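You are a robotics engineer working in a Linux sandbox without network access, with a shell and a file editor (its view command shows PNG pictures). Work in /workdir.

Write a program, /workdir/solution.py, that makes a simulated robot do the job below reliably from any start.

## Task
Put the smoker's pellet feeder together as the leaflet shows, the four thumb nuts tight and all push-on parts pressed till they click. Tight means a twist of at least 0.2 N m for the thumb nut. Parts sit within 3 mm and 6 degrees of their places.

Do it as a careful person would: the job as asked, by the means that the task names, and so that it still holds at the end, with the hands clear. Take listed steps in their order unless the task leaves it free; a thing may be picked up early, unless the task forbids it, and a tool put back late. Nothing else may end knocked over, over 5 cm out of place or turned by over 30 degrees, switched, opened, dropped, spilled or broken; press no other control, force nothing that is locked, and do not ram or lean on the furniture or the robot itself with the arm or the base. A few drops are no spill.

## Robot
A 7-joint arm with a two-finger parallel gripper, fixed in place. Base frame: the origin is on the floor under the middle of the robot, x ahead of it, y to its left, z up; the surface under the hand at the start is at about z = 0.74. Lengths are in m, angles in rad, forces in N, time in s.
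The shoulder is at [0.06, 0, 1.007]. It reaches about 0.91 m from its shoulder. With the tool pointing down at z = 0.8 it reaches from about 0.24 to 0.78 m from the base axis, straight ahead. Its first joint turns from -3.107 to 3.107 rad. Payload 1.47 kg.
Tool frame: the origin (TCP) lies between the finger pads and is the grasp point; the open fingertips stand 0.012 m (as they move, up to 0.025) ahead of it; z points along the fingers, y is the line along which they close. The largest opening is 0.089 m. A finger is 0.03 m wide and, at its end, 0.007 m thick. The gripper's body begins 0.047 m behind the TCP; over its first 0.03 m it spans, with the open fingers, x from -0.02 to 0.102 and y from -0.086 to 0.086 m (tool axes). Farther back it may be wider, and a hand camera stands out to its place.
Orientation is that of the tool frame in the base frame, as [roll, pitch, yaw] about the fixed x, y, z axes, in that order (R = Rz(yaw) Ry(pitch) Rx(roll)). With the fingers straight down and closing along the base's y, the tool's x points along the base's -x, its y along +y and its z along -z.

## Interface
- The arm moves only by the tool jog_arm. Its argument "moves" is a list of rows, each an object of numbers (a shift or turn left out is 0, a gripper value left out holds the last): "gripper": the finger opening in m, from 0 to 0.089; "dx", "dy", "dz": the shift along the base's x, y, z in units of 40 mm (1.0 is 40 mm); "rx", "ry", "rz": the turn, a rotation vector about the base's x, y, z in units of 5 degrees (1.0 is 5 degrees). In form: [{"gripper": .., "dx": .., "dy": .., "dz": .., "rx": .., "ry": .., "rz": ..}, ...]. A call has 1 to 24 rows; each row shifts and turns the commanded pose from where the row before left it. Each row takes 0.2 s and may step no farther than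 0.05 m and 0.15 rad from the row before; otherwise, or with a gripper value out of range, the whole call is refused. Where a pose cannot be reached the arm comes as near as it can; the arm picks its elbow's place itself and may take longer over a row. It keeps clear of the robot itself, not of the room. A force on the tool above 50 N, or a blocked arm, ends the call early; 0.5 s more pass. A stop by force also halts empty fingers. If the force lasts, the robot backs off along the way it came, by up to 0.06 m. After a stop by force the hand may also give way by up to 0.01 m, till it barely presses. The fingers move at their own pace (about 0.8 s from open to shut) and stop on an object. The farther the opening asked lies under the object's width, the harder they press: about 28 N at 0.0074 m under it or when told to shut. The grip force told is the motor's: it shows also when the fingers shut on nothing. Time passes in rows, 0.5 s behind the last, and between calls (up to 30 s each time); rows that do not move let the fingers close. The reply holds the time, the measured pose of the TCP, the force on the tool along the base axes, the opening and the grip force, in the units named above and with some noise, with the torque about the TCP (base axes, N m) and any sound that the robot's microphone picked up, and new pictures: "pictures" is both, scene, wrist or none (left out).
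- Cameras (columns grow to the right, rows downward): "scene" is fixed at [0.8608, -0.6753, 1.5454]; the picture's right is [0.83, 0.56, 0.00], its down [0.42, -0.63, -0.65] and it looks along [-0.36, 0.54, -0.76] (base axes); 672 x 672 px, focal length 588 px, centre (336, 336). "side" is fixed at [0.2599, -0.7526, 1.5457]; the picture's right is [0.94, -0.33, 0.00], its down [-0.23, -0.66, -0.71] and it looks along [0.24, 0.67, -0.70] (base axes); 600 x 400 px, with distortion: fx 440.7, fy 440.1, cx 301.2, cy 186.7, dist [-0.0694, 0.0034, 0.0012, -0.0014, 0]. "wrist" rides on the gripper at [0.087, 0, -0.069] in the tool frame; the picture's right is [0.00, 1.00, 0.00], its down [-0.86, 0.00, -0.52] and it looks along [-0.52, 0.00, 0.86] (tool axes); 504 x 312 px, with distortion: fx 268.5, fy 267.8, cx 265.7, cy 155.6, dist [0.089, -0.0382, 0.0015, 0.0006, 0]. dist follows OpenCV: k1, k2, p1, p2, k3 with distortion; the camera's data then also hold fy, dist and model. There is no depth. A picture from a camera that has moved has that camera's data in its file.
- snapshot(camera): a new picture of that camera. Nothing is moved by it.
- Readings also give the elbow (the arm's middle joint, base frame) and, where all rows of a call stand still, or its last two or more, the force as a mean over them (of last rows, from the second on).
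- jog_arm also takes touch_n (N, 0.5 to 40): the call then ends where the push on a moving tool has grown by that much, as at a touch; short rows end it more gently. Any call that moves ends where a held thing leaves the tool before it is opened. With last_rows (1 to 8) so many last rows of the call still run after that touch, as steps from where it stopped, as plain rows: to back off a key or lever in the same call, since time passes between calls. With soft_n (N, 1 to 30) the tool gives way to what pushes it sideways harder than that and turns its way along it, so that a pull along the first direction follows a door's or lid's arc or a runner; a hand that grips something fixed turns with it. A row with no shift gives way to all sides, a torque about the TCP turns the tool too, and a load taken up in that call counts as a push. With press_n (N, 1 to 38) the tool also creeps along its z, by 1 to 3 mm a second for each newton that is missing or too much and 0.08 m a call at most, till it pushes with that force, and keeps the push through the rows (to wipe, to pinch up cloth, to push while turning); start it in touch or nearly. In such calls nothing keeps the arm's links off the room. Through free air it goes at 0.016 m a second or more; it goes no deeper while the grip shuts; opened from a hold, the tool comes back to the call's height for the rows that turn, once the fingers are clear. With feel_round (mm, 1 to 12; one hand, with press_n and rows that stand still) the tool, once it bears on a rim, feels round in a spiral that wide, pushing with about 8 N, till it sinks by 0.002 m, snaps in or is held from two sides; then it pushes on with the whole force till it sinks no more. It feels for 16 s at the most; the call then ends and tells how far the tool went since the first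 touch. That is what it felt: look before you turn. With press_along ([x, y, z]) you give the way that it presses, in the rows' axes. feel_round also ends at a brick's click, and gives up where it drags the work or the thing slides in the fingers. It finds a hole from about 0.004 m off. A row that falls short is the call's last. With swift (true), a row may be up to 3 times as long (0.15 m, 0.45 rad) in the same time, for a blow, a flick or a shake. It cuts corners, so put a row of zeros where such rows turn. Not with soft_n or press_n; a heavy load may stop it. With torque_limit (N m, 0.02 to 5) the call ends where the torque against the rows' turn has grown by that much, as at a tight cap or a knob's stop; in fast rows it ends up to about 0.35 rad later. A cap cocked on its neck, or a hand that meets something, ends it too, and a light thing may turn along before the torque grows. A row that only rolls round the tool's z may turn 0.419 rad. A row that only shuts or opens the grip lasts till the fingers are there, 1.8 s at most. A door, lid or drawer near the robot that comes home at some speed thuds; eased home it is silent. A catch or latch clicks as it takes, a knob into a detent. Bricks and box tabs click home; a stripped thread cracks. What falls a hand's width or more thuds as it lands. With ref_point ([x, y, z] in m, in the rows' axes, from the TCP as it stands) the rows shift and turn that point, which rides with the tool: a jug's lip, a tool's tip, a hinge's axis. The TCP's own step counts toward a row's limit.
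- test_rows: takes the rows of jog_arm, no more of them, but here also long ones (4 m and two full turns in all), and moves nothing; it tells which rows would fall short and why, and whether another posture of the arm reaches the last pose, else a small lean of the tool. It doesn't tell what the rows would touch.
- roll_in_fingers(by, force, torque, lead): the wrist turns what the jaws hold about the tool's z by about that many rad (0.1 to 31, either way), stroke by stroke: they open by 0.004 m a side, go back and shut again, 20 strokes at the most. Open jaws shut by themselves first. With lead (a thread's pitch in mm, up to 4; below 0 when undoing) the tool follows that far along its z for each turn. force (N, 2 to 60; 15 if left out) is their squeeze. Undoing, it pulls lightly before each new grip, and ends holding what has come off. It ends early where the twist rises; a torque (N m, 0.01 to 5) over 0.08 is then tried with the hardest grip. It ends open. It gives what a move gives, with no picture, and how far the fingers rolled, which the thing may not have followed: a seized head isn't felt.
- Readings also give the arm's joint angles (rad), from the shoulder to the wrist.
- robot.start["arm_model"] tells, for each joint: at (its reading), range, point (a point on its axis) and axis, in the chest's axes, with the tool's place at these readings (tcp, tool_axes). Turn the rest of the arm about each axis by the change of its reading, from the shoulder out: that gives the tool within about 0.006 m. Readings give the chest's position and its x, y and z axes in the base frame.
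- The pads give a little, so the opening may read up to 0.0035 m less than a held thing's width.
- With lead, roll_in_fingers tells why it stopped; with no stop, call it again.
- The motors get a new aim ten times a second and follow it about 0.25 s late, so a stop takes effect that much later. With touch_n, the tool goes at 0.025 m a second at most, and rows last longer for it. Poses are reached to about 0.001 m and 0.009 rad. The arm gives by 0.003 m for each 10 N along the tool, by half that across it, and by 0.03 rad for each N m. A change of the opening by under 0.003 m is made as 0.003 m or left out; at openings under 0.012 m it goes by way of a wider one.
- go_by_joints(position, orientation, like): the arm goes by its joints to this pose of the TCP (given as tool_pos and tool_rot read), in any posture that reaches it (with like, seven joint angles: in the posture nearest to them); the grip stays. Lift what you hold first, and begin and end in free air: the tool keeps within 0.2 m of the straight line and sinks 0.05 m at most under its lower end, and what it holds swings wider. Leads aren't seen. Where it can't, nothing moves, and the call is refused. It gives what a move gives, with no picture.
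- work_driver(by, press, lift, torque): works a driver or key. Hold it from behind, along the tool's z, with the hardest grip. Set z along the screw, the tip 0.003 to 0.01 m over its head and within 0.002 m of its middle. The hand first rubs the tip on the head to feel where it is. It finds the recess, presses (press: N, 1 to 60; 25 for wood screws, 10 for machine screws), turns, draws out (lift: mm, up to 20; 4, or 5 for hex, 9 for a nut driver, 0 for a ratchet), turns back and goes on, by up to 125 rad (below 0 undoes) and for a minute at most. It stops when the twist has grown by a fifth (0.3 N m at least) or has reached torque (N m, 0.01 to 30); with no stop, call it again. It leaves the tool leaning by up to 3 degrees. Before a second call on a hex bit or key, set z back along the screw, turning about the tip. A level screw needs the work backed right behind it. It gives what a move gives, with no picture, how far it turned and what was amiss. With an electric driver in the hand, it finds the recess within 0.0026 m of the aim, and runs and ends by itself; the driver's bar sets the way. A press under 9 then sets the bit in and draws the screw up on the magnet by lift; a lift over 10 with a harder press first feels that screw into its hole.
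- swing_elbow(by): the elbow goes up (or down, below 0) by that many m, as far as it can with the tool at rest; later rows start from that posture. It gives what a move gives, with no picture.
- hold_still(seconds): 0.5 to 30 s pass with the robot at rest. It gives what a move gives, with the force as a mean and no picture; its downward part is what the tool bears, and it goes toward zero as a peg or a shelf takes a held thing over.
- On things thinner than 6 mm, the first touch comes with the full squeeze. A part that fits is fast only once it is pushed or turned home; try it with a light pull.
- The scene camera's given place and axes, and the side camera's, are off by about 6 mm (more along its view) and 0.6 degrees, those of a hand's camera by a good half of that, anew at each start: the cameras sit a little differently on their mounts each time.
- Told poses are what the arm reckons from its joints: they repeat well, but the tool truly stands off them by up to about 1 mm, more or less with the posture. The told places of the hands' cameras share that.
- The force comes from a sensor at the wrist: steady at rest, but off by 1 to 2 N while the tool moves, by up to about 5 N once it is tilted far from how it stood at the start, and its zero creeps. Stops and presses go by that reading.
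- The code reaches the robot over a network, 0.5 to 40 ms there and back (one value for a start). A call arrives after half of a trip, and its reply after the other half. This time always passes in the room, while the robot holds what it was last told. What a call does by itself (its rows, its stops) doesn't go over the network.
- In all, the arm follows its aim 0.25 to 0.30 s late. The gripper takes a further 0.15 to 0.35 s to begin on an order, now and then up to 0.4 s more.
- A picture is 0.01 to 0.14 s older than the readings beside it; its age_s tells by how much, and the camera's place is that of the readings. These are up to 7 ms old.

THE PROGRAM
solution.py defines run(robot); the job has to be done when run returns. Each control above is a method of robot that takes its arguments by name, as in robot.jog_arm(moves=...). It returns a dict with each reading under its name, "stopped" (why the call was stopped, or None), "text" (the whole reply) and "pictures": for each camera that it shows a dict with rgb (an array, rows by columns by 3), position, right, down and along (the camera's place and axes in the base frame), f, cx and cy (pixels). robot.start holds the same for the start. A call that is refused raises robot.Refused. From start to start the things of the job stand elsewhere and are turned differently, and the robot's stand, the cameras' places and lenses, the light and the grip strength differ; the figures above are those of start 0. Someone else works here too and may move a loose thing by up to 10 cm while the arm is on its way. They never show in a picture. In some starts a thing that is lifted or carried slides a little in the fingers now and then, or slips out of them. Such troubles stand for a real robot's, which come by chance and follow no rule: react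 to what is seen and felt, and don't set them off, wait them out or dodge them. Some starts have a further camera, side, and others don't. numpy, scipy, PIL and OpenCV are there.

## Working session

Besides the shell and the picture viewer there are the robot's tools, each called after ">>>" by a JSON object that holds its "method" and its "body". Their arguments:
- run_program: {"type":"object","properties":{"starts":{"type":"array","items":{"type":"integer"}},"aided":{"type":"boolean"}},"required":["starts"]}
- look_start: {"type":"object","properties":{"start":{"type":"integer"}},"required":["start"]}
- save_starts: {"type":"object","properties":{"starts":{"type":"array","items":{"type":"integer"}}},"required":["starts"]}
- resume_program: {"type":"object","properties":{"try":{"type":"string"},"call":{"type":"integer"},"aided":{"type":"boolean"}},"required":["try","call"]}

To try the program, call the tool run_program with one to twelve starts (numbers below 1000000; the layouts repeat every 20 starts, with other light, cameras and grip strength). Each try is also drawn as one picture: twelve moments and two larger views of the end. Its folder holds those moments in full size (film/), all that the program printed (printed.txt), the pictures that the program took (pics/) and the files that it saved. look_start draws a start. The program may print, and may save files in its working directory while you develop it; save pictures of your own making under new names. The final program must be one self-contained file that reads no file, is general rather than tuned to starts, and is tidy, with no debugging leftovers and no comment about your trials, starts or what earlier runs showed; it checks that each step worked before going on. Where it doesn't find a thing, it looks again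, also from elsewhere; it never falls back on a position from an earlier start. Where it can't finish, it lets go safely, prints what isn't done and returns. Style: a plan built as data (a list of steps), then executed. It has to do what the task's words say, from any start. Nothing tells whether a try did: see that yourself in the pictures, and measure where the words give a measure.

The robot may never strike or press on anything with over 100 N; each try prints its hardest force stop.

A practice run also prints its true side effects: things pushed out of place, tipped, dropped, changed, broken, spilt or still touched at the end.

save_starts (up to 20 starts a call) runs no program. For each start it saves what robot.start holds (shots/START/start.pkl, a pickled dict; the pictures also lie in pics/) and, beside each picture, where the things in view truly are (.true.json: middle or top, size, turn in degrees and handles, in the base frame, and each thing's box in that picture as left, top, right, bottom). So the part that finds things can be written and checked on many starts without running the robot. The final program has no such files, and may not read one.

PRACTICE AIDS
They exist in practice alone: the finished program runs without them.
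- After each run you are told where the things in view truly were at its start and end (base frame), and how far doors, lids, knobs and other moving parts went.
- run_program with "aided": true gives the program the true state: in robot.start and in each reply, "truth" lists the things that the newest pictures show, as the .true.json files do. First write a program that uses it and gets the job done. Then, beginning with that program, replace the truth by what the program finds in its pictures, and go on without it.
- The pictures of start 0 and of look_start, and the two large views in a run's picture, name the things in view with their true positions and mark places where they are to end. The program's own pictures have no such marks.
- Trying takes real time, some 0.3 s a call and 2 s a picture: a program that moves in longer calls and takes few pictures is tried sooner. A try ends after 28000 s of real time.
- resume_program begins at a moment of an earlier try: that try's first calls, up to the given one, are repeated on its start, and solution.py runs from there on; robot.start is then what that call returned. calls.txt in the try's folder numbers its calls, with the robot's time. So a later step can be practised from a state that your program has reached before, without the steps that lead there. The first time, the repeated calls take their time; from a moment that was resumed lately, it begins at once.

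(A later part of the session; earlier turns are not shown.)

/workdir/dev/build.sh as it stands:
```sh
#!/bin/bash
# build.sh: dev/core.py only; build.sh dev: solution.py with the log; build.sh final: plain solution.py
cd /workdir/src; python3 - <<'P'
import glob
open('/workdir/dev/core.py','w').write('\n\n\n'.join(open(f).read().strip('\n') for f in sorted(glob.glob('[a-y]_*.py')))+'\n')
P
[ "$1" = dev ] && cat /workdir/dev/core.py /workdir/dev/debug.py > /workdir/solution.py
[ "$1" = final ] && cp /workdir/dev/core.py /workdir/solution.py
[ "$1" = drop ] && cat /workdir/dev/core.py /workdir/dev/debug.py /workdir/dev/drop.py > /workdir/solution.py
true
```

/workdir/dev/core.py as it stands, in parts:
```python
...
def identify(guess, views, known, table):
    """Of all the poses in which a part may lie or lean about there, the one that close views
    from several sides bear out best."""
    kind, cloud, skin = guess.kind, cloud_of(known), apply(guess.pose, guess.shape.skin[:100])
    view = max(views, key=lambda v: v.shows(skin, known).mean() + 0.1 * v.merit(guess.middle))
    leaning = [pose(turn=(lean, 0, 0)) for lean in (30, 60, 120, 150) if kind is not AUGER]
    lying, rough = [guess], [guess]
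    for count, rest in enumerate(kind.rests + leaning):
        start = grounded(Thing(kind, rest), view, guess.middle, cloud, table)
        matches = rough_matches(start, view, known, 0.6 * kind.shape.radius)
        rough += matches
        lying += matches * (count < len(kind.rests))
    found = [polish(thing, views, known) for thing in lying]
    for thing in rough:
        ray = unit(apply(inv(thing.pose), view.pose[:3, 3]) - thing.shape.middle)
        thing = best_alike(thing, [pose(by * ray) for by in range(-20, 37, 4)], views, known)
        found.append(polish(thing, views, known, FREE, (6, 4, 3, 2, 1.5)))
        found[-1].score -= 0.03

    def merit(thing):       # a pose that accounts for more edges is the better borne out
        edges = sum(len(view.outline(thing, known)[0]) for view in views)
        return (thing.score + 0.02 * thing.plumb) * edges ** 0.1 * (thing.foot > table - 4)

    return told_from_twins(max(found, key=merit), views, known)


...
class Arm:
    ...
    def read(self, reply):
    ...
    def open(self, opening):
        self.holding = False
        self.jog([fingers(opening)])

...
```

```bash
cd /workdir && sed -n 1,300p src/g_job.py
```

```text
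# ---------------------------------------------------------------- the job

TABLE = 740.0           # about; it is measured at the housing
FOUND = 0.5             # least score of a thing that counts as seen
IN_PLACE = 0.38         # least likeness of the housing's edges where it is taken to be
# Places on the table to look at, by distance and bearing from the shoulder:
SURVEY = [(720, a) for a in (-42, -21, 0, 21, 42)] + [(480, a) for a in (50, 25, 0, -25, -50)]
NEAR_EDGE = [(290, a) for a in (-45, 0, 45)]
SEARCH_ORDER = (MOTOR, COVER, COWL, *[NUT] * 4, GUARD, CLIP, GRATE, THROAT, POT, AUGER, CAP, FAN,
                IGNITER)
HOLDER = np.array([0, 60, 0])       # the igniter's place on the board
PITCH = 1.0             # of the studs' thread
TIGHT = 0.2             # N m
ATTEMPTS = 10           # for each step


@dataclass
class Step:
    kind: Kind
    seat: np.ndarray = None     # its place in the housing's frame; None to set it aside
    on: Kind = None             # the part that takes it
    lead: float = 0.0           # how far above its seat it stands if it misses its hole
    snug: float = 0.0           # how far above its seat it stands before it is pressed or screwed
    finish: str = "rest"


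PLAN = [
    Step(POT, pose((-128, 0, 9)), HOUSING, 7),
    Step(IGNITER, pose((-152, 54, 13)), HOUSING, 30, 1.5, "click"),
    Step(GRATE, pose((-128, 0, 12)), POT, 39),
    Step(AUGER, pose((-5.7, 0, 72), (0, 90, 0)), HOUSING, 11),
    Step(CAP, pose((52, 0, 78)), HOUSING, 7, 1, "click"),
    Step(COVER, pose((-18, 0, 68)), HOUSING, 16),
    Step(NUT, pose((-58, -36, 70)), HOUSING, 13.5, 6.6, "screw"),
    Step(NUT, pose((-58, 36, 70)), HOUSING, 13.5, 6.6, "screw"),
    Step(MOTOR, pose((128, 0, 9)), HOUSING, 16.5),
    Step(NUT, pose((128, -58, 12.5)), HOUSING, 13, 6.6, "screw"),
    Step(NUT, pose((128, 58, 12.5)), HOUSING, 13, 6.6, "screw"),
    Step(CLIP, pose((80.5, 0, 63.7)), MOTOR, 13.5, 3, "click"),
    Step(FAN, pose((128, 0, 120.5)), MOTOR, 14, 2.5, "click"),
    Step(COWL, pose((128, 0, 117)), MOTOR, 18, 1.5, "click"),
    Step(THROAT, pose((14, 0, 95)), COVER, 11),
    Step(GUARD, pose((14, 0, 131)), THROAT, 16),
]


class Job:
    def __init__(self, robot):
        self.arm = Arm(robot)
        self.camera = Camera(robot.start["pictures"]["wrist"], self.arm.pose)
        self.table = TABLE
        self.assembly = []      # the housing, then the parts fitted so far
        self.fixtures = []      # leaflet, board and cradle
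        self.loose = []         # parts that wait on the table
        self.part = None        # the part in work, where it last rested
        self.grasp = None       # how the hand holds it

    def things(self, but=None):
        """All that is known, except the part in work."""
        return [t for t in self.assembly + self.fixtures + self.loose if t is not but]

    def goals(self, step):
        """The poses that the part may have in its seat."""
        every = 3 if step.kind is AUGER else step.kind.period or 15
        turns = range(0, 360, every) if step.on else ()
        return [self.assembly[0].pose @ step.seat @ spin(turn) for turn in turns]

    def nearest_goal(self, step):
        return min(self.goals(step), key=lambda goal: norm(turn_between(goal, self.part.pose)))

    def in_seat(self, step):
        seat = self.nearest_goal(step)
        off = self.part.pose[:3, 3] - seat[:3, 3]
        turn = norm(turn_between(seat, nearest_alike(self.part, seat)))
        return self.part.plumb and norm(off[:2]) < 2.5 and off[2] < step.snug + 3 and turn < 5

    # ---- getting about and looking

    def look(self):
        return View(self.camera, self.arm.picture(), self.arm.pose, self.arm.opening)

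    def travel(self, goal, opening=None):
        """Goes up and across to above the goal, over everything that stands loose."""
        arm, things = self.arm, self.things()
        boxes = hand_boxes(max(arm.opening, opening or 0))
        if arm.holding:
            points = apply(self.grasp.hold, self.part.shape.points)
            boxes = np.concatenate([boxes, [[points.min(0)], [points.max(0)]]], axis=1)
        elif self.part:
            things.append(self.part)
        ceiling = max([self.table + 60] + [t.top for t in self.loose]) + 15
        for _ in range(2):
            if arm.cramped:
                arm.unwind()
            path = route(arm.aim, arm.yaw, goal, boxes, cloud_of(things), ceiling)
            if arm.move(*path, settle=2, opening=opening) and not arm.cramped:
                break

    def view_from(self, tool):
        self.travel(tool, opening=89)
        return self.look()

    def view_down(self, place, distance=380):
        yaw = heading(place - SHOULDER) + 180
        return self.view_from(looking_at(place, yaw, -31, distance, self.camera.mount))

    def survey(self, places, aside):
        """Views of these places, turned aside by this angle."""
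        base = pose(SHOULDER * (1, 1, 0))
        return [self.view_down(apply(base @ spin(angle + aside), (far, 0, self.table)))
                for far, angle in places]

    def look_round(self, middle, sides, distance):
        """Close views of a place, each by a yaw from straight ahead and a tilt."""
        ahead = heading(middle - SHOULDER)
        return [self.view_from(looking_at(middle, ahead + yaw, tilt, distance, self.camera.mount))
                for yaw, tilt in sides]

    def find_everything(self):
        for aside in (0, 10, -10):
            views = self.survey(SURVEY, aside)
            self.camera.table_tone = np.median([v.tone[::4, ::4] for v in views], axis=(0, 1, 2))
            housing = best_of(hunt(Thing(HOUSING, pose(TABLE * UP)), views, [], 2))
            if housing and housing.score > FOUND:
                break
        else:
            raise Trouble("the housing isn't to be seen")
        self.assembly.append(housing)
        leaflet = best_of(hunt(Thing(LEAFLET, pose(TABLE * UP)), views, [housing], 3))
        if leaflet and leaflet.score > FOUND:
            self.fixtures.append(leaflet)
        self.calibrate()
        self.find_laid_out(SEARCH_ORDER, views)

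    def calibrate(self):
        """Looks at the housing from all round, to learn how the camera truly sits."""
        housing = self.assembly[0]
        housing.place = np.eye(4)
        views = self.look_round(housing.pose[:3, 3] + 50 * UP,
                                ((180, -25), (270, 0), (180, 0), (90, 0), (20, 0)), 220)
        housing.pose = fit([housing], views, [20, 20, 2, 0, 0, 20], calibrate=True,
                           reaches=(12, 9, 6, 4, 3, 2, 1.5)) @ housing.pose
        self.table = housing.pose[2, 3]

    def as_laid_out(self, kind):
        return Thing(kind, shifted(kind.stand, self.table * UP))

    def find_laid_out(self, kinds, views):
        for kind, group in itertools.groupby(kinds):
            count = len(list(group))
            for thing in hunt(self.as_laid_out(kind), views, self.things(), count + 7)[:count]:
                if thing.score > FOUND - 0.08:
                    self.loose.append(thing)
                    self.note_holder(thing, views)

    def note_holder(self, thing, views):
        """Notes the cradle that the auger is laid out on, or the board with the igniter."""
        nuts = [nut.middle for nut in self.loose if nut.kind is NUT]
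        under = thing.pose[:3, 3] - thing.kind.stand[:3, 3]
        if not thing.plumb or abs(under[2] - self.table) > 2.5:
            return
        if thing.kind is AUGER:
            holder = Thing(CRADLE, pose(under) @ spin(heading(thing.pose[:3, 2])))
        elif thing.kind is IGNITER and nuts:
            yaw = heading(thing.middle - np.mean(nuts, axis=0)) - 90
            guess = Thing(BOARD, pose(under) @ spin(yaw) @ pose(-HOLDER))
            holder = polish(guess, views, self.things(), reaches=(12, 9, 6, 4, 3, 2, 1.5))
        else:
            return
        self.fixtures = [t for t in self.fixtures if t.kind is not holder.kind] + [holder]

    def move_assembly(self, motion):
        for thing in self.assembly:
            thing.pose = motion @ thing.pose

    def review(self, views):
        """Seeks anew the housing and the waiting parts, if these views should show them and
        don't."""
        housing, gone = self.assembly[0], []
        view, others = max(views, key=lambda v: v.merit(housing.middle)), self.things(but=housing)
        if view.frames(housing.middle) and likeness(housing, views, others)[0] < IN_PLACE:
            seen = match_near(housing, view, views, self.fixtures + self.loose, 110)
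            if seen.score > FOUND - 0.1:
                self.move_assembly(seen.pose @ inv(housing.pose))
        for thing in self.loose:
            others, skin = self.things(but=thing), apply(thing.pose, thing.shape.skin[:60])
            clear = [view for view in views if view.shows(skin, others).mean() > 0.7]
            if clear and polish(thing, clear, others).score < FOUND - 0.1:
                gone.append(thing)
        self.loose = [thing for thing in self.loose if thing not in gone]
        self.find_laid_out([thing.kind for thing in gone], views)

    def ways_to_look(self, failures):
        """Sets of views: first round where the part was last known to be, then everywhere."""
        if self.part and failures % 4 < 3:
            last = self.part.middle * (1, 1, 0)
            yield [self.view_down(last + (0, y, self.table), 330) for y in (-70, 70)]
        yield self.survey(SURVEY, -failures)
        yield self.survey(SURVEY + NEAR_EDGE, 10 - failures)

    def guesses(self, step, views):
        """Where the part seems to be: standing as laid out, fallen, or at its seat."""
        known = self.things()
        found = hunt(self.as_laid_out(step.kind), views, known, 6)
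        found += hunt_fallen(step.kind, views, known, self.table)
        if step.on and self.part:
            seat = self.nearest_goal(step)
            found.append(best_of(
                match_near(self.part.at(shifted(seat, rise * UP)), views[0], views, known, 5)
                for rise in {0, step.snug, step.lead}))
        return found

    def search(self, step, before, failed):
        """Finds the part. On the assembly it counts only as far as that has changed from the
        view before the step, and it counts for less where attempts have failed."""
        def promise(thing):
            change = after.change_at(thing)
            stale = change < 0.3 and overlap(thing, self.assembly[0])
            doubts = sum(norm(thing.middle - place) < 15 for place in failed)
            return thing.score + 0.1 * change - 0.35 * stale + 0.04 * (thing.plumb - doubts)

        after = self.view_from(before.tool)
        after.compare(before, self.table + 30)
        for views in self.ways_to_look(len(failed)):
            views.insert(0, after)
            self.review(views)
            found = []
            for guess in sorted(self.guesses(step, views), key=promise, reverse=True):
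                if len(found) == 3 or promise(guess) < FOUND - 0.1:
                    break
                if all(norm(guess.middle - other.middle) > 20 for other in found):
                    close = self.look_round(guess.middle, ((90, 0), (180, 0), (270, 0)), 230)
                    found.append(identify(guess, close, self.things(), self.table))
                    if promise(found[-1]) > FOUND + 0.15:
                        break
            best = max(found, key=promise, default=None)
            if best and min(best.score, promise(best)) > FOUND:
                best.pose = nearest_alike(best, self.part.pose if self.part else step.kind.stand)
                self.part = best
                self.note_holder(best, views)
                return
        raise Trouble("it isn't to be seen")

    # ---- taking a part, and putting it down

    def plan(self, step, others):
        """A grasp that gets the part into its seat, or else one that puts it where there is a
        better; None if there is neither."""
        part = self.part
        fits = step.on and (part.plumb or part.kind in (AUGER, IGNITER))
        return (fits and plan_fitting(part, self.goals(step), others, self.table)
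                or plan_turning(part, others, self.table))

    def seen_in(self, view, reach):
        """The part as this view shows it, within reach of where it is taken to be."""
        part, others = self.part, self.things()
        near, far = polish(part, [view], others), match_near(part, view, [view], others, reach)
        reversed_ = norm(turn_between(nearest_alike(far, part.pose), part.pose)) > 90
        seen = far if far.score > near.score + (0.1 if reversed_ else 0.03) else near
        seen.pose = nearest_alike(seen, part.pose)
        return told_from_twins(seen, [view], others)

    def approach(self, step):
        """Goes to just above the part and follows small shifts of it; returns the grasp, and
        the views on the way."""
        part = self.part
        for _ in range(3):
            grasp, views = self.plan(step, self.things()), []
            if not grasp:
                raise Blocked("the hand can't get at it")
            for back in (100, 50):
                above = within_reach(backed(part.pose @ inv(grasp.hold), back))
                if views:
                    self.arm.move(above, settle=2)
                else:
                    self.travel(above, grasp.opening)
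                views.append(self.look())
                seen = self.seen_in(views[-1], 15)
                if seen.score < FOUND - 0.05:
                    raise Trouble("it isn't where it was")
                moved = norm(seen.middle - part.middle), norm(turn_between(seen.pose, part.pose))
                part.pose = seen.pose
                if moved[0] > 4 or moved[1] > 6:
                    break
            else:
                return grasp, views
        raise Trouble("it doesn't stay in its place")

    def take(self, grasp, views):
        arm, part, others = self.arm, self.part, self.things()
        spread = [3, 3, 0.4, 0, 0, 4] if part.plumb else [3, 3, 2, 3, 3, 4]
        part.pose = fit([part], views, spread, others, (2, 1.5)) @ part.pose
        tool = part.pose @ inv(grasp.hold)
        arm.align(backed(tool, 35), within=0.9)
        if arm.feel(tool[:3, 2] * 35, 5, step=4):
            arm.move(backed(arm.aim, 40), step=15)
            raise Trouble("the fingers met something on their way down")
        arm.jog([row()] * 2)
        arm.shut()
        views.append(self.look())
```

```bash
cd /workdir && sed -n 300,600p src/g_job.py; cat dev/debug.py
```

```text
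        views.append(self.look())
        part.pose = fit([part], views, spread, others, (2, 1.5)) @ part.pose
        part.pose = polish(part, views[-1:], others, reaches=(3, 2, 1.5)).pose
        grasp.hold, self.grasp = inv(arm.pose) @ part.pose, grasp
        if not -4 < arm.opening - grasp.width < 2.5 or likeness(part, views[-1:], others)[0] < 0.25:
            self.let_go(grasp.opening - grasp.width)
            raise Trouble("the fingers didn't close on it rightly")

    def lift(self):
        arm = self.arm
        if arm.feel((within_reach(shifted(arm.aim, 30 * UP)) - arm.aim)[:3, 3], 13, step=5):
            self.let_go()
            raise Trouble("it doesn't come free")

    def held(self):
        return self.part.at(self.arm.pose @ self.grasp.hold)

    def look_holding(self):
        """Takes a view, and corrects the hold if the part has slid between the pads."""
        view, held = self.look(), self.held()

        def merit(thing):
            return likeness(thing, [view])[0]

        slid = held
        for way in (-UP, view.tool[:3, 2]):
            slid = max((held.at(shifted(slid.pose, by * way)) for by in range(-6, 16)), key=merit)
            if held.kind.period:
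                slid = max((held.at(turned(slid.pose, by * UP, slid.pose[:3, 3]))
                            for by in range(-9, 10)), key=merit)
        slid.pose = fit([slid], [view], [0, 0, 0.5, 0, 0, bool(held.kind.period)],
                        reaches=(2, 1.5)) @ slid.pose
        swung = slid.at(fit([slid], [view], [3, 0, 3, 0, 5, 0], reaches=(8, 6, 4, 3, 2, 1.5),
                            axes=view.tool[:3, :3]) @ slid.pose)
        for other, margin in ((slid, 0.12), (swung, 0.2)):
            if merit(other) > merit(held) + margin:
                held = other
        self.grasp.hold = inv(view.tool) @ held.pose
        view.carried = [held]
        return view

    def let_go(self, room=ROOM_TO_LEAVE):
        self.arm.open(self.grasp.width + room)
        self.arm.move(within_reach(backed(self.arm.aim, 45)), step=15, settle=2)

    def put_down(self, goal):
        """Lowers the held part toward this pose outside of the assembly, and lets it go."""
        arm, above = self.arm, shifted(goal, 25 * UP)
        self.lift()
        self.travel(above @ inv(self.grasp.hold))
        self.look_holding()
        tool = above @ inv(self.grasp.hold)
        if not arm.feel((tool - arm.aim)[:3, 3], 5, step=5):
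            arm.align(tool, within=0.9)
            arm.feel(-30 * UP, 4)
        self.part.pose = goal
        self.let_go()

    # ---- fitting a part

    def look_at_seat(self, step, views):
        """Adds a view, corrects by it the pose of what takes the part, and returns the seat."""
        views.append(self.look_holding())
        self.move_assembly(fit(self.assembly, views[-1:], [5, 5, 0, 0, 0, 2], reaches=(6, 4, 2.5)))
        if likeness(self.assembly[0], views[-1:], self.things()[1:])[0] < IN_PLACE:
            raise Trouble("the housing isn't where it was")
        carrier = next(thing for thing in self.assembly if thing.kind is step.on)
        others = self.things(but=carrier)
        carrier.pose = fit([carrier], views, [1, 1, 0, 0, 0, 0.5], others, (2, 1.5)) @ carrier.pose
        return carrier.pose @ inv(carrier.place) @ self.part.place

    def gap(self, seat):
        return self.held().pose[2, 3] - seat[2, 3]

    def insert(self, step):
        """Carries the held part to its seat and lowers it into that."""
        arm, grasp, views = self.arm, self.grasp, []
        self.part.place = inv(self.assembly[0].pose) @ grasp.goal
        self.lift()
        self.travel(shifted(grasp.goal @ inv(grasp.hold), (step.lead + 30) * UP))
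        seat = self.look_at_seat(step, views)
        for _ in range(3):
            arm.move(shifted(seat @ inv(grasp.hold), (step.lead + 7) * UP), step=20, settle=2)
            seat = self.look_at_seat(step, views)
            arm.align(shifted(seat @ inv(grasp.hold), (step.lead + 4) * UP), grasp.hold[:3, 3])
            for force in (3, 8, None, 8):
                if force:
                    arm.push(force, self.gap(seat) + 2)
                else:
                    arm.feel_round()
                if self.gap(seat) < step.snug + 2:
                    self.part.pose = seat
                    return
        raise Trouble("it doesn't go into its seat")

    def rest(self, step):
        self.arm.push(5, 2)
        self.let_go()

    def click(self, step):
        """Presses the part home in the grip, or else with the shut fingers on its top."""
        arm = self.arm
        if not arm.clicks:
            arm.push(22, step.snug + 2)
        self.let_go()
        if not arm.clicks:
            top = np.r_[self.part.pose[:2, 3], self.part.top + step.snug + 5 + fingertip(0)]
            arm.move(hand_pose(top + 20 * UP, arm.yaw), step=15)
            arm.open(0)
            arm.align(hand_pose(top, arm.yaw))
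            arm.feel(-12 * UP, 3)
            for force in (28, 39):
                if not arm.clicks:
                    arm.push(force, step.snug + 2)
            arm.move(shifted(arm.aim, 40 * UP), step=15, settle=2)
        if not arm.clicks:
            if step.kind.flip is not None:      # then it is taken to be upside down
                self.part.pose = self.part.pose @ step.kind.flip
            raise Trouble("it didn't click")

    def free_swing(self, at, opening):
        """The yaws between which the upright hand can turn at this place."""
        cloud, boxes, yaw, ends = cloud_of(self.things()), hand_boxes(opening), self.arm.yaw, []
        for more in (-2, 2):
            turn = 0
            while (abs(turn) < 90
                   and clearance(hand_pose(at, yaw + turn + more), boxes, cloud) > 2.6):
                turn += more
            while abs(turn) > 6 and not self.arm.can_turn(turn):
                turn -= 3 * more
            ends.append(yaw + turn)
        if ends[1] - ends[0] < 15:
            raise Trouble("the hand has no room to turn it")
        return ends

    def screw(self, step):
        """Runs the nut down stroke by stroke, then turns on until its twist is high enough."""
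        arm, grip = self.arm, step.kind.grips[0]
        seat_height = (self.assembly[0].pose @ step.seat)[2, 3]
        at = np.r_[self.part.pose[:2, 3],
                   seat_height + grip.at[2] + fingertip(grip.width) - grip.depth]
        opening = grip.width + 7
        arm.open(opening)
        arm.move(hand_pose(at, arm.yaw), step=15, settle=2)
        low, high = self.free_swing(at, opening)
        arm.align(hand_pose(at, low))

        count = int((high - low) / 23) + 1
        turn, strokes = (high - low) / count * UP, 24 // (2 * count + 3)
        stroke = [fingers(opening), *count * [row(turn=turn)],
                  fingers(0), *count * [row(turn=-turn)], row()]
        for _ in range(int((step.snug / PITCH + 3) * 360 / (high - low) / strokes) + 1):
            arm.jog(strokes * stroke, torque_limit=0.15)
            if arm.opening < grip.width - 4 or norm(arm.pose[:2, 3] - at[:2]) > 3:
                self.let_go()
                raise Trouble("the hand doesn't turn it truly")
            if arm.stopped:
                break
        twist = 0
        for margin in (0.06, 0.06, 0.04, 0.02):
            if twist < TIGHT + margin:
                twist = max(twist, self.twist_on(at, low, min(high, low + 45), opening))
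        self.let_go()
        if twist < TIGHT + 0.02:
            raise Trouble("the nut doesn't come tight")

    def twist_on(self, at, low, high, opening):
        """Takes a new grip and turns in small steps; returns the highest twist that it felt."""
        arm, twist = self.arm, 0
        arm.open(opening)
        arm.align(hand_pose(at, high))
        unloaded = arm.twist
        arm.jog([fingers(0)])
        while arm.yaw > low + 2 and twist < TIGHT + 0.07:
            arm.move(turned(arm.aim, -3 * UP, at), settle=1)
            twist = max(twist, arm.twist - unloaded)
        return twist

    def confirm(self, step):
        """Checks in a picture that the part sits in its seat. One that has clicked or come
        tight has been felt to."""
        seen = self.seen_in(self.look(), 3)
        if (seen.score > FOUND - 0.1 and norm(seen.middle - self.part.middle) < 2.5
                and norm(turn_between(seen.pose, self.part.pose)) < 5):
            self.part.pose = seen.pose
        elif step.finish == "rest":
            raise Trouble("it isn't seen to sit in its seat")

    # ---- carrying out a step

    def attempt(self, step):
        """Tells whether the step is done, and the part not only put down for a new grasp."""
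        grasp, views = self.approach(step)
        seated = step.on and self.in_seat(step)
        if seated and step.finish == "rest":
            return True
        self.take(grasp, views)
        if not grasp.to_seat:
            self.put_down(grasp.goal)
            return not step.on
        if not seated:
            self.insert(step)
        getattr(self, step.finish)(step)
        self.confirm(step)
        return True

    def make_room(self, step):
        """Sets aside a waiting part that keeps the hand from the one in work, or else draws that
        one into the open."""
        part = self.part
        for other in sorted(self.loose, key=lambda thing: norm(thing.middle - part.middle))[:3]:
            if self.plan(step, self.things(but=other)):
                self.loose = [other, part] + [thing for thing in self.loose if thing is not other]
                try:
                    return self.do(Step(other.kind))
                finally:
                    self.part, self.loose = part, [t for t in self.loose if t is not part]
        drawing = plan_drawing(part, self.things(), self.table)
        if drawing:
            self.draw(*drawing)

    def draw(self, tool, by):
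        arm = self.arm
        self.travel(tool)
        arm.open(0)
        arm.align(shifted(tool, 20 * UP), within=0.9)
        if arm.feel(-25 * UP, 3):
            arm.move(shifted(arm.aim, -2.5 * UP), shifted(arm.aim, by - 2.5 * UP), step=7)
            self.part.pose = shifted(self.part.pose, by)
        arm.move(within_reach(shifted(arm.aim, 40 * UP)), step=15)

    def do(self, step):
        """Fits one part. After a trouble it looks where the part is, and goes on from there."""
        arm, before, trouble, failed = self.arm, None, None, []
        self.part = next((thing for thing in self.loose if thing.kind is step.kind), None)
        self.loose = [thing for thing in self.loose if thing is not self.part]
        for count in range(ATTEMPTS):
            try:
                before = before or self.view_down(self.assembly[0].pose[:3, 3] + 50 * UP, 330)
                if arm.holding:
                    self.put_down(self.part.pose)
                if isinstance(trouble, Blocked) and step.on:
                    self.make_room(step)
                if count or not self.part:
                    self.search(step, before, failed)
                trouble, arm.clicks = None, 0
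                if self.attempt(step):
                    break
            except Trouble as error:
                trouble = error
                if isinstance(error, Slip):
                    self.part.pose = self.held().pose
                if self.part:
                    failed.append(self.part.middle)
        else:
            raise trouble or Trouble("it can't be turned the right way up")
        if step.on:
            self.part.place = inv(self.assembly[0].pose) @ self.nearest_goal(step)
        (self.assembly if step.on else self.loose).append(self.part)
        self.part = None

    def withdraw(self):
        """Puts back what the hand still holds, and raises the hand."""
        arm = self.arm
        with contextlib.suppress(Trouble):
            if arm.holding:
                self.put_down(self.part.pose)
        with contextlib.suppress(Trouble):
            if arm.holding:
                arm.feel((self.table - self.held().foot) * UP, 4, step=5)
                self.let_go()
        with contextlib.suppress(Trouble):
            arm.move(within_reach(shifted(arm.aim, 80 * UP)), settle=2)


def run(robot):
    job, to_do = Job(robot), list(PLAN)
    try:
        job.find_everything()
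        while to_do:
            job.do(to_do[0])
            print(f"{to_do.pop(0).kind.name}: fitted")
    except Trouble as trouble:
        print(f"{to_do[0].kind.name}: {trouble}")
        print("not done:", ", ".join(step.kind.name for step in to_do))
    job.withdraw()


# ================================================================ development log
import pickle as _pk, time as _tm, os as _os
np.set_printoptions(suppress=True, precision=2, linewidth=200)
_log = open("log.txt", "w"); _n = [0, 0]; _job = [None]
def L(*a): _print(*a, file=_log, flush=True)
_print = print
def _wrap(cls, name, after=None, before=None):
    f = getattr(cls, name)
    def g(self, *a, **k):
        if before: before(self, *a, **k)
        r = f(self, *a, **k)
        if after: after(self, r, *a, **k)
        return r
    setattr(cls, name, g)
_SKIP = ('t','tool_pos','tool_rot','ft_force','wrist_torque','gripper_width','grip_force','joint angles','elbow','chest position','chest axes','pictures','truth','text','stopped','mean force',"joints allow a turn about the tool's z of",'arm_model')
def _read(s, r, rep):
    _n[1] += 1
    L('   #%d' % (_n[1] - 1), rep['t'], s.pose[:3, 3].round(1), 'y%.1f l%.1f' % (yaw_and_lean(s.pose)[0], angle_between(s.pose[:3, 2], -UP)), 'F', rep['ft_force'], 'Mz', s.twist, 'w%.1f' % s.opening, 'g%.0f' % rep['grip_force'], 'j%.1f,%.1f,%.1f' % tuple(rep['joint angles'][:3]),
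      (s.stopped or '').replace('stopped in row ', 'S').replace(': the force on the tool changed by as much as', ' touch')[:70], {k: v for k, v in rep.items() if k not in _SKIP and not k.startswith('stopped in')} or '')
_wrap(Arm, 'read', _read)
for _m in ('feel', 'feel_round', 'open', 'shut', 'unwind'):
    _wrap(Arm, _m, before=lambda s, *a, _m=_m, **k: L('  ', _m, *[x for x in a if np.size(x) < 4]))
def _turn(s, r, by): _n[1] += 1; L('   can_turn', by, r)
_wrap(Arm, 'can_turn', _turn)
_truth = [None]
def _picture(s):
    rep = s.robot.snapshot(camera="wrist"); _truth[0] = rep.get('truth')
    if rep.get('heard'): L('   heard in snapshot', rep['heard'])
    return rep["pictures"]["wrist"]["rgb"]
Arm.picture = _picture
def _st(T): return (T.kind.name, T.pose, T.score, T.place)
def _look(s, v):
    _n[0] += 1; _n[1] += 1
    tr = s.part and _truth[0] and [t for t in _truth[0] if t['name'] == s.part.kind.name]
    at = s.part and (s.held() if s.arm.holding and s.grasp else s.part).middle
    tr = tr and min(tr, key=lambda t: norm(np.array(t['centre']) * 1e3 - at))
    L('  look', _n[0], 'call', _n[1] - 1, *(['truth', np.array(tr['centre']) * 1e3, tr['yaw'], 't%d' % tr['tilt']] if tr else []))
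    _pk.dump(dict(rgb=v.rgb.astype(np.uint8), tool=v.tool, opening=v.opening, camera=vars(s.camera), table=s.table, t=s.arm.reply['t'], truth=_truth[0],
                  assembly=[_st(t) for t in s.assembly], fixtures=[_st(t) for t in s.fixtures], loose=[_st(t) for t in s.loose],
                  part=s.part and _st(s.part), grasp=s.grasp and vars(s.grasp), holding=s.arm.holding), open('v%03d.pkl' % _n[0], 'wb'))
_wrap(Job, 'look', _look)
def _d(T): return '%s %s y%.1f t%.1f s%.2f' % (T.kind.name, T.pose[:3, 3].round(1), heading(T.pose[:3, 0]), lean_of(T.pose), T.score)
_wrap(Job, 'find_everything', lambda s, r: [L('found', _d(t)) for t in s.things()])
_wrap(Job, 'do', before=lambda s, step: L('STEP', step.kind.name, 'cpu %.0f' % _tm.process_time(), 't', s.arm.reply['t']))
_wrap(Job, 'search', lambda s, r, *a: L(' SEARCH ->', _d(s.part)), lambda s, *a: (L(' search'), s.arm.robot.snapshot(camera='scene'), _n.__setitem__(1, _n[1] + 1)))
_wrap(Job, 'approach', lambda s, r, *a: L(' approach', _d(s.part), 'cost %.1f' % r[0].cost, r[0].to_seat))
_wrap(Job, 'take', lambda s, r, *a: L(' took', _d(s.part), 'hold', s.grasp.hold[:3, 3]))
_h = [None]
def _slide(s, r):
    c = s.grasp.hold @ inv(_h[0]); m = apply(_h[0], s.part.shape.middle)
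    if norm(c - np.eye(4)) > 1e-6: L(' SLIDE', apply(c, m) - m, turn_between(np.eye(4), c))
_wrap(Job, 'look_holding', _slide, lambda s: _h.__setitem__(0, s.grasp.hold))
_wrap(Job, 'look_at_seat', lambda s, r, *a: L(' seat', r[:3, 3], 'housing', s.assembly[0].pose[:3, 3], '%.2f' % heading(s.assembly[0].pose[:3, 0])))
_wrap(Job, 'gap', lambda s, r, seat: L(' gap %.1f' % r, 'off', (s.held().pose[:2, 3] - seat[:2, 3])))
_wrap(Job, 'free_swing', lambda s, r, *a: L(' swing', np.array(r)))
_wrap(Job, 'twist_on', lambda s, r, *a: L(' TWIST %.2f' % r))
_wrap(Job, 'put_down', before=lambda s, g: L(' PUT DOWN', g[:3, 3], lean_of(g)))
_wrap(Job, 'confirm', lambda s, r, *a: L(' confirmed', _d(s.part)))
_wrap(Job, 'seen_in', lambda s, r, *a: L(' seen', _d(r)))
_wrap(Job, 'make_room', before=lambda s, *a: L(' MAKE ROOM'))
_identify = identify
def identify(g, *a):
    t0 = _tm.process_time(); r = _identify(g, *a); L(' IDENT', _d(g), '=>', _d(r), 'foot %.0f cpu %.0f' % (r.foot, _tm.process_time() - t0)); return r
_init = Trouble.__init__
def _tinit(s, *a): L('TROUBLE', *a); _print('trouble at call', _n[1], *a); _init(s, *a)
Trouble.__init__ = _tinit
def print(*a, **k):
    L('SAY', *a)
    if 'fitted' not in str(a[0]): _print(*a, **k)
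```

```bash
cd /workdir && sed -i 's/for lean in (30, 60, 120, 150) if kind is not AUGER/for lean in range(30, 151, 30) if kind is not AUGER/' src/d_search.py && grep -n "leaning" src/d_search.py && dev/build.sh dev && python3 -c "import ast;ast.parse(open('solution.py').read())" && awk 'length>100' dev/core.py | head; cat dev/sm; ls runs | tail -5; df -h /workdir | tail -1
```

```text
157:    leaning = [pose(turn=(lean, 0, 0)) for lean in range(30, 151, 30) if kind is not AUGER]
159:    for count, rest in enumerate(kind.rests + leaning):
#!/bin/bash
# sm RUNPREFIX : one summary line per start
for d in /workdir/runs/$1_start*; do python3 - $d <<'P'
import sys,re
d=sys.argv[1]; L=open(d+'/log.txt').read().split('\n'); out=[]; step=''; g=[]
for i,l in enumerate(L):
    if l.startswith('STEP'): step=l.split(' cpu')[0].split()[-1]
    m=re.search(r' g(\d+) ',l)
    if m and int(m.group(1))>5: g.append(int(m.group(1)))
    if l.startswith(' TWIST'): out.append('T'+l.split()[1][1:])
    if l.startswith(' SLIDE'): out.append('\n    %s L%d%s'%(step,i+1,re.sub(' +',' ',l)))
    if l.startswith('TROUBLE'): out.append('\n    %s L%d %s'%(step,i+1,l[8:]))
    if 'feel_round' in l: out.append('FR:%s L%d'%(step,i+1))
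    m=re.search(r"'heard': (.*?)[,}]",l)
    if m: out.append(step+':'+re.sub(r"[\[\]'\"]",'',m.group(1)).split()[-1]+('(top)' if re.search(r' w0\.| w-0',l) else ''))
print(d.split('_')[-1],'g',sorted(g)[len(g)//2] if g else 0,' '.join(out))
P
done
023_start45
024_start48
025_start43
026_start43
027_start50
/dev/vda        252G  8.8G   73G  11% /
```

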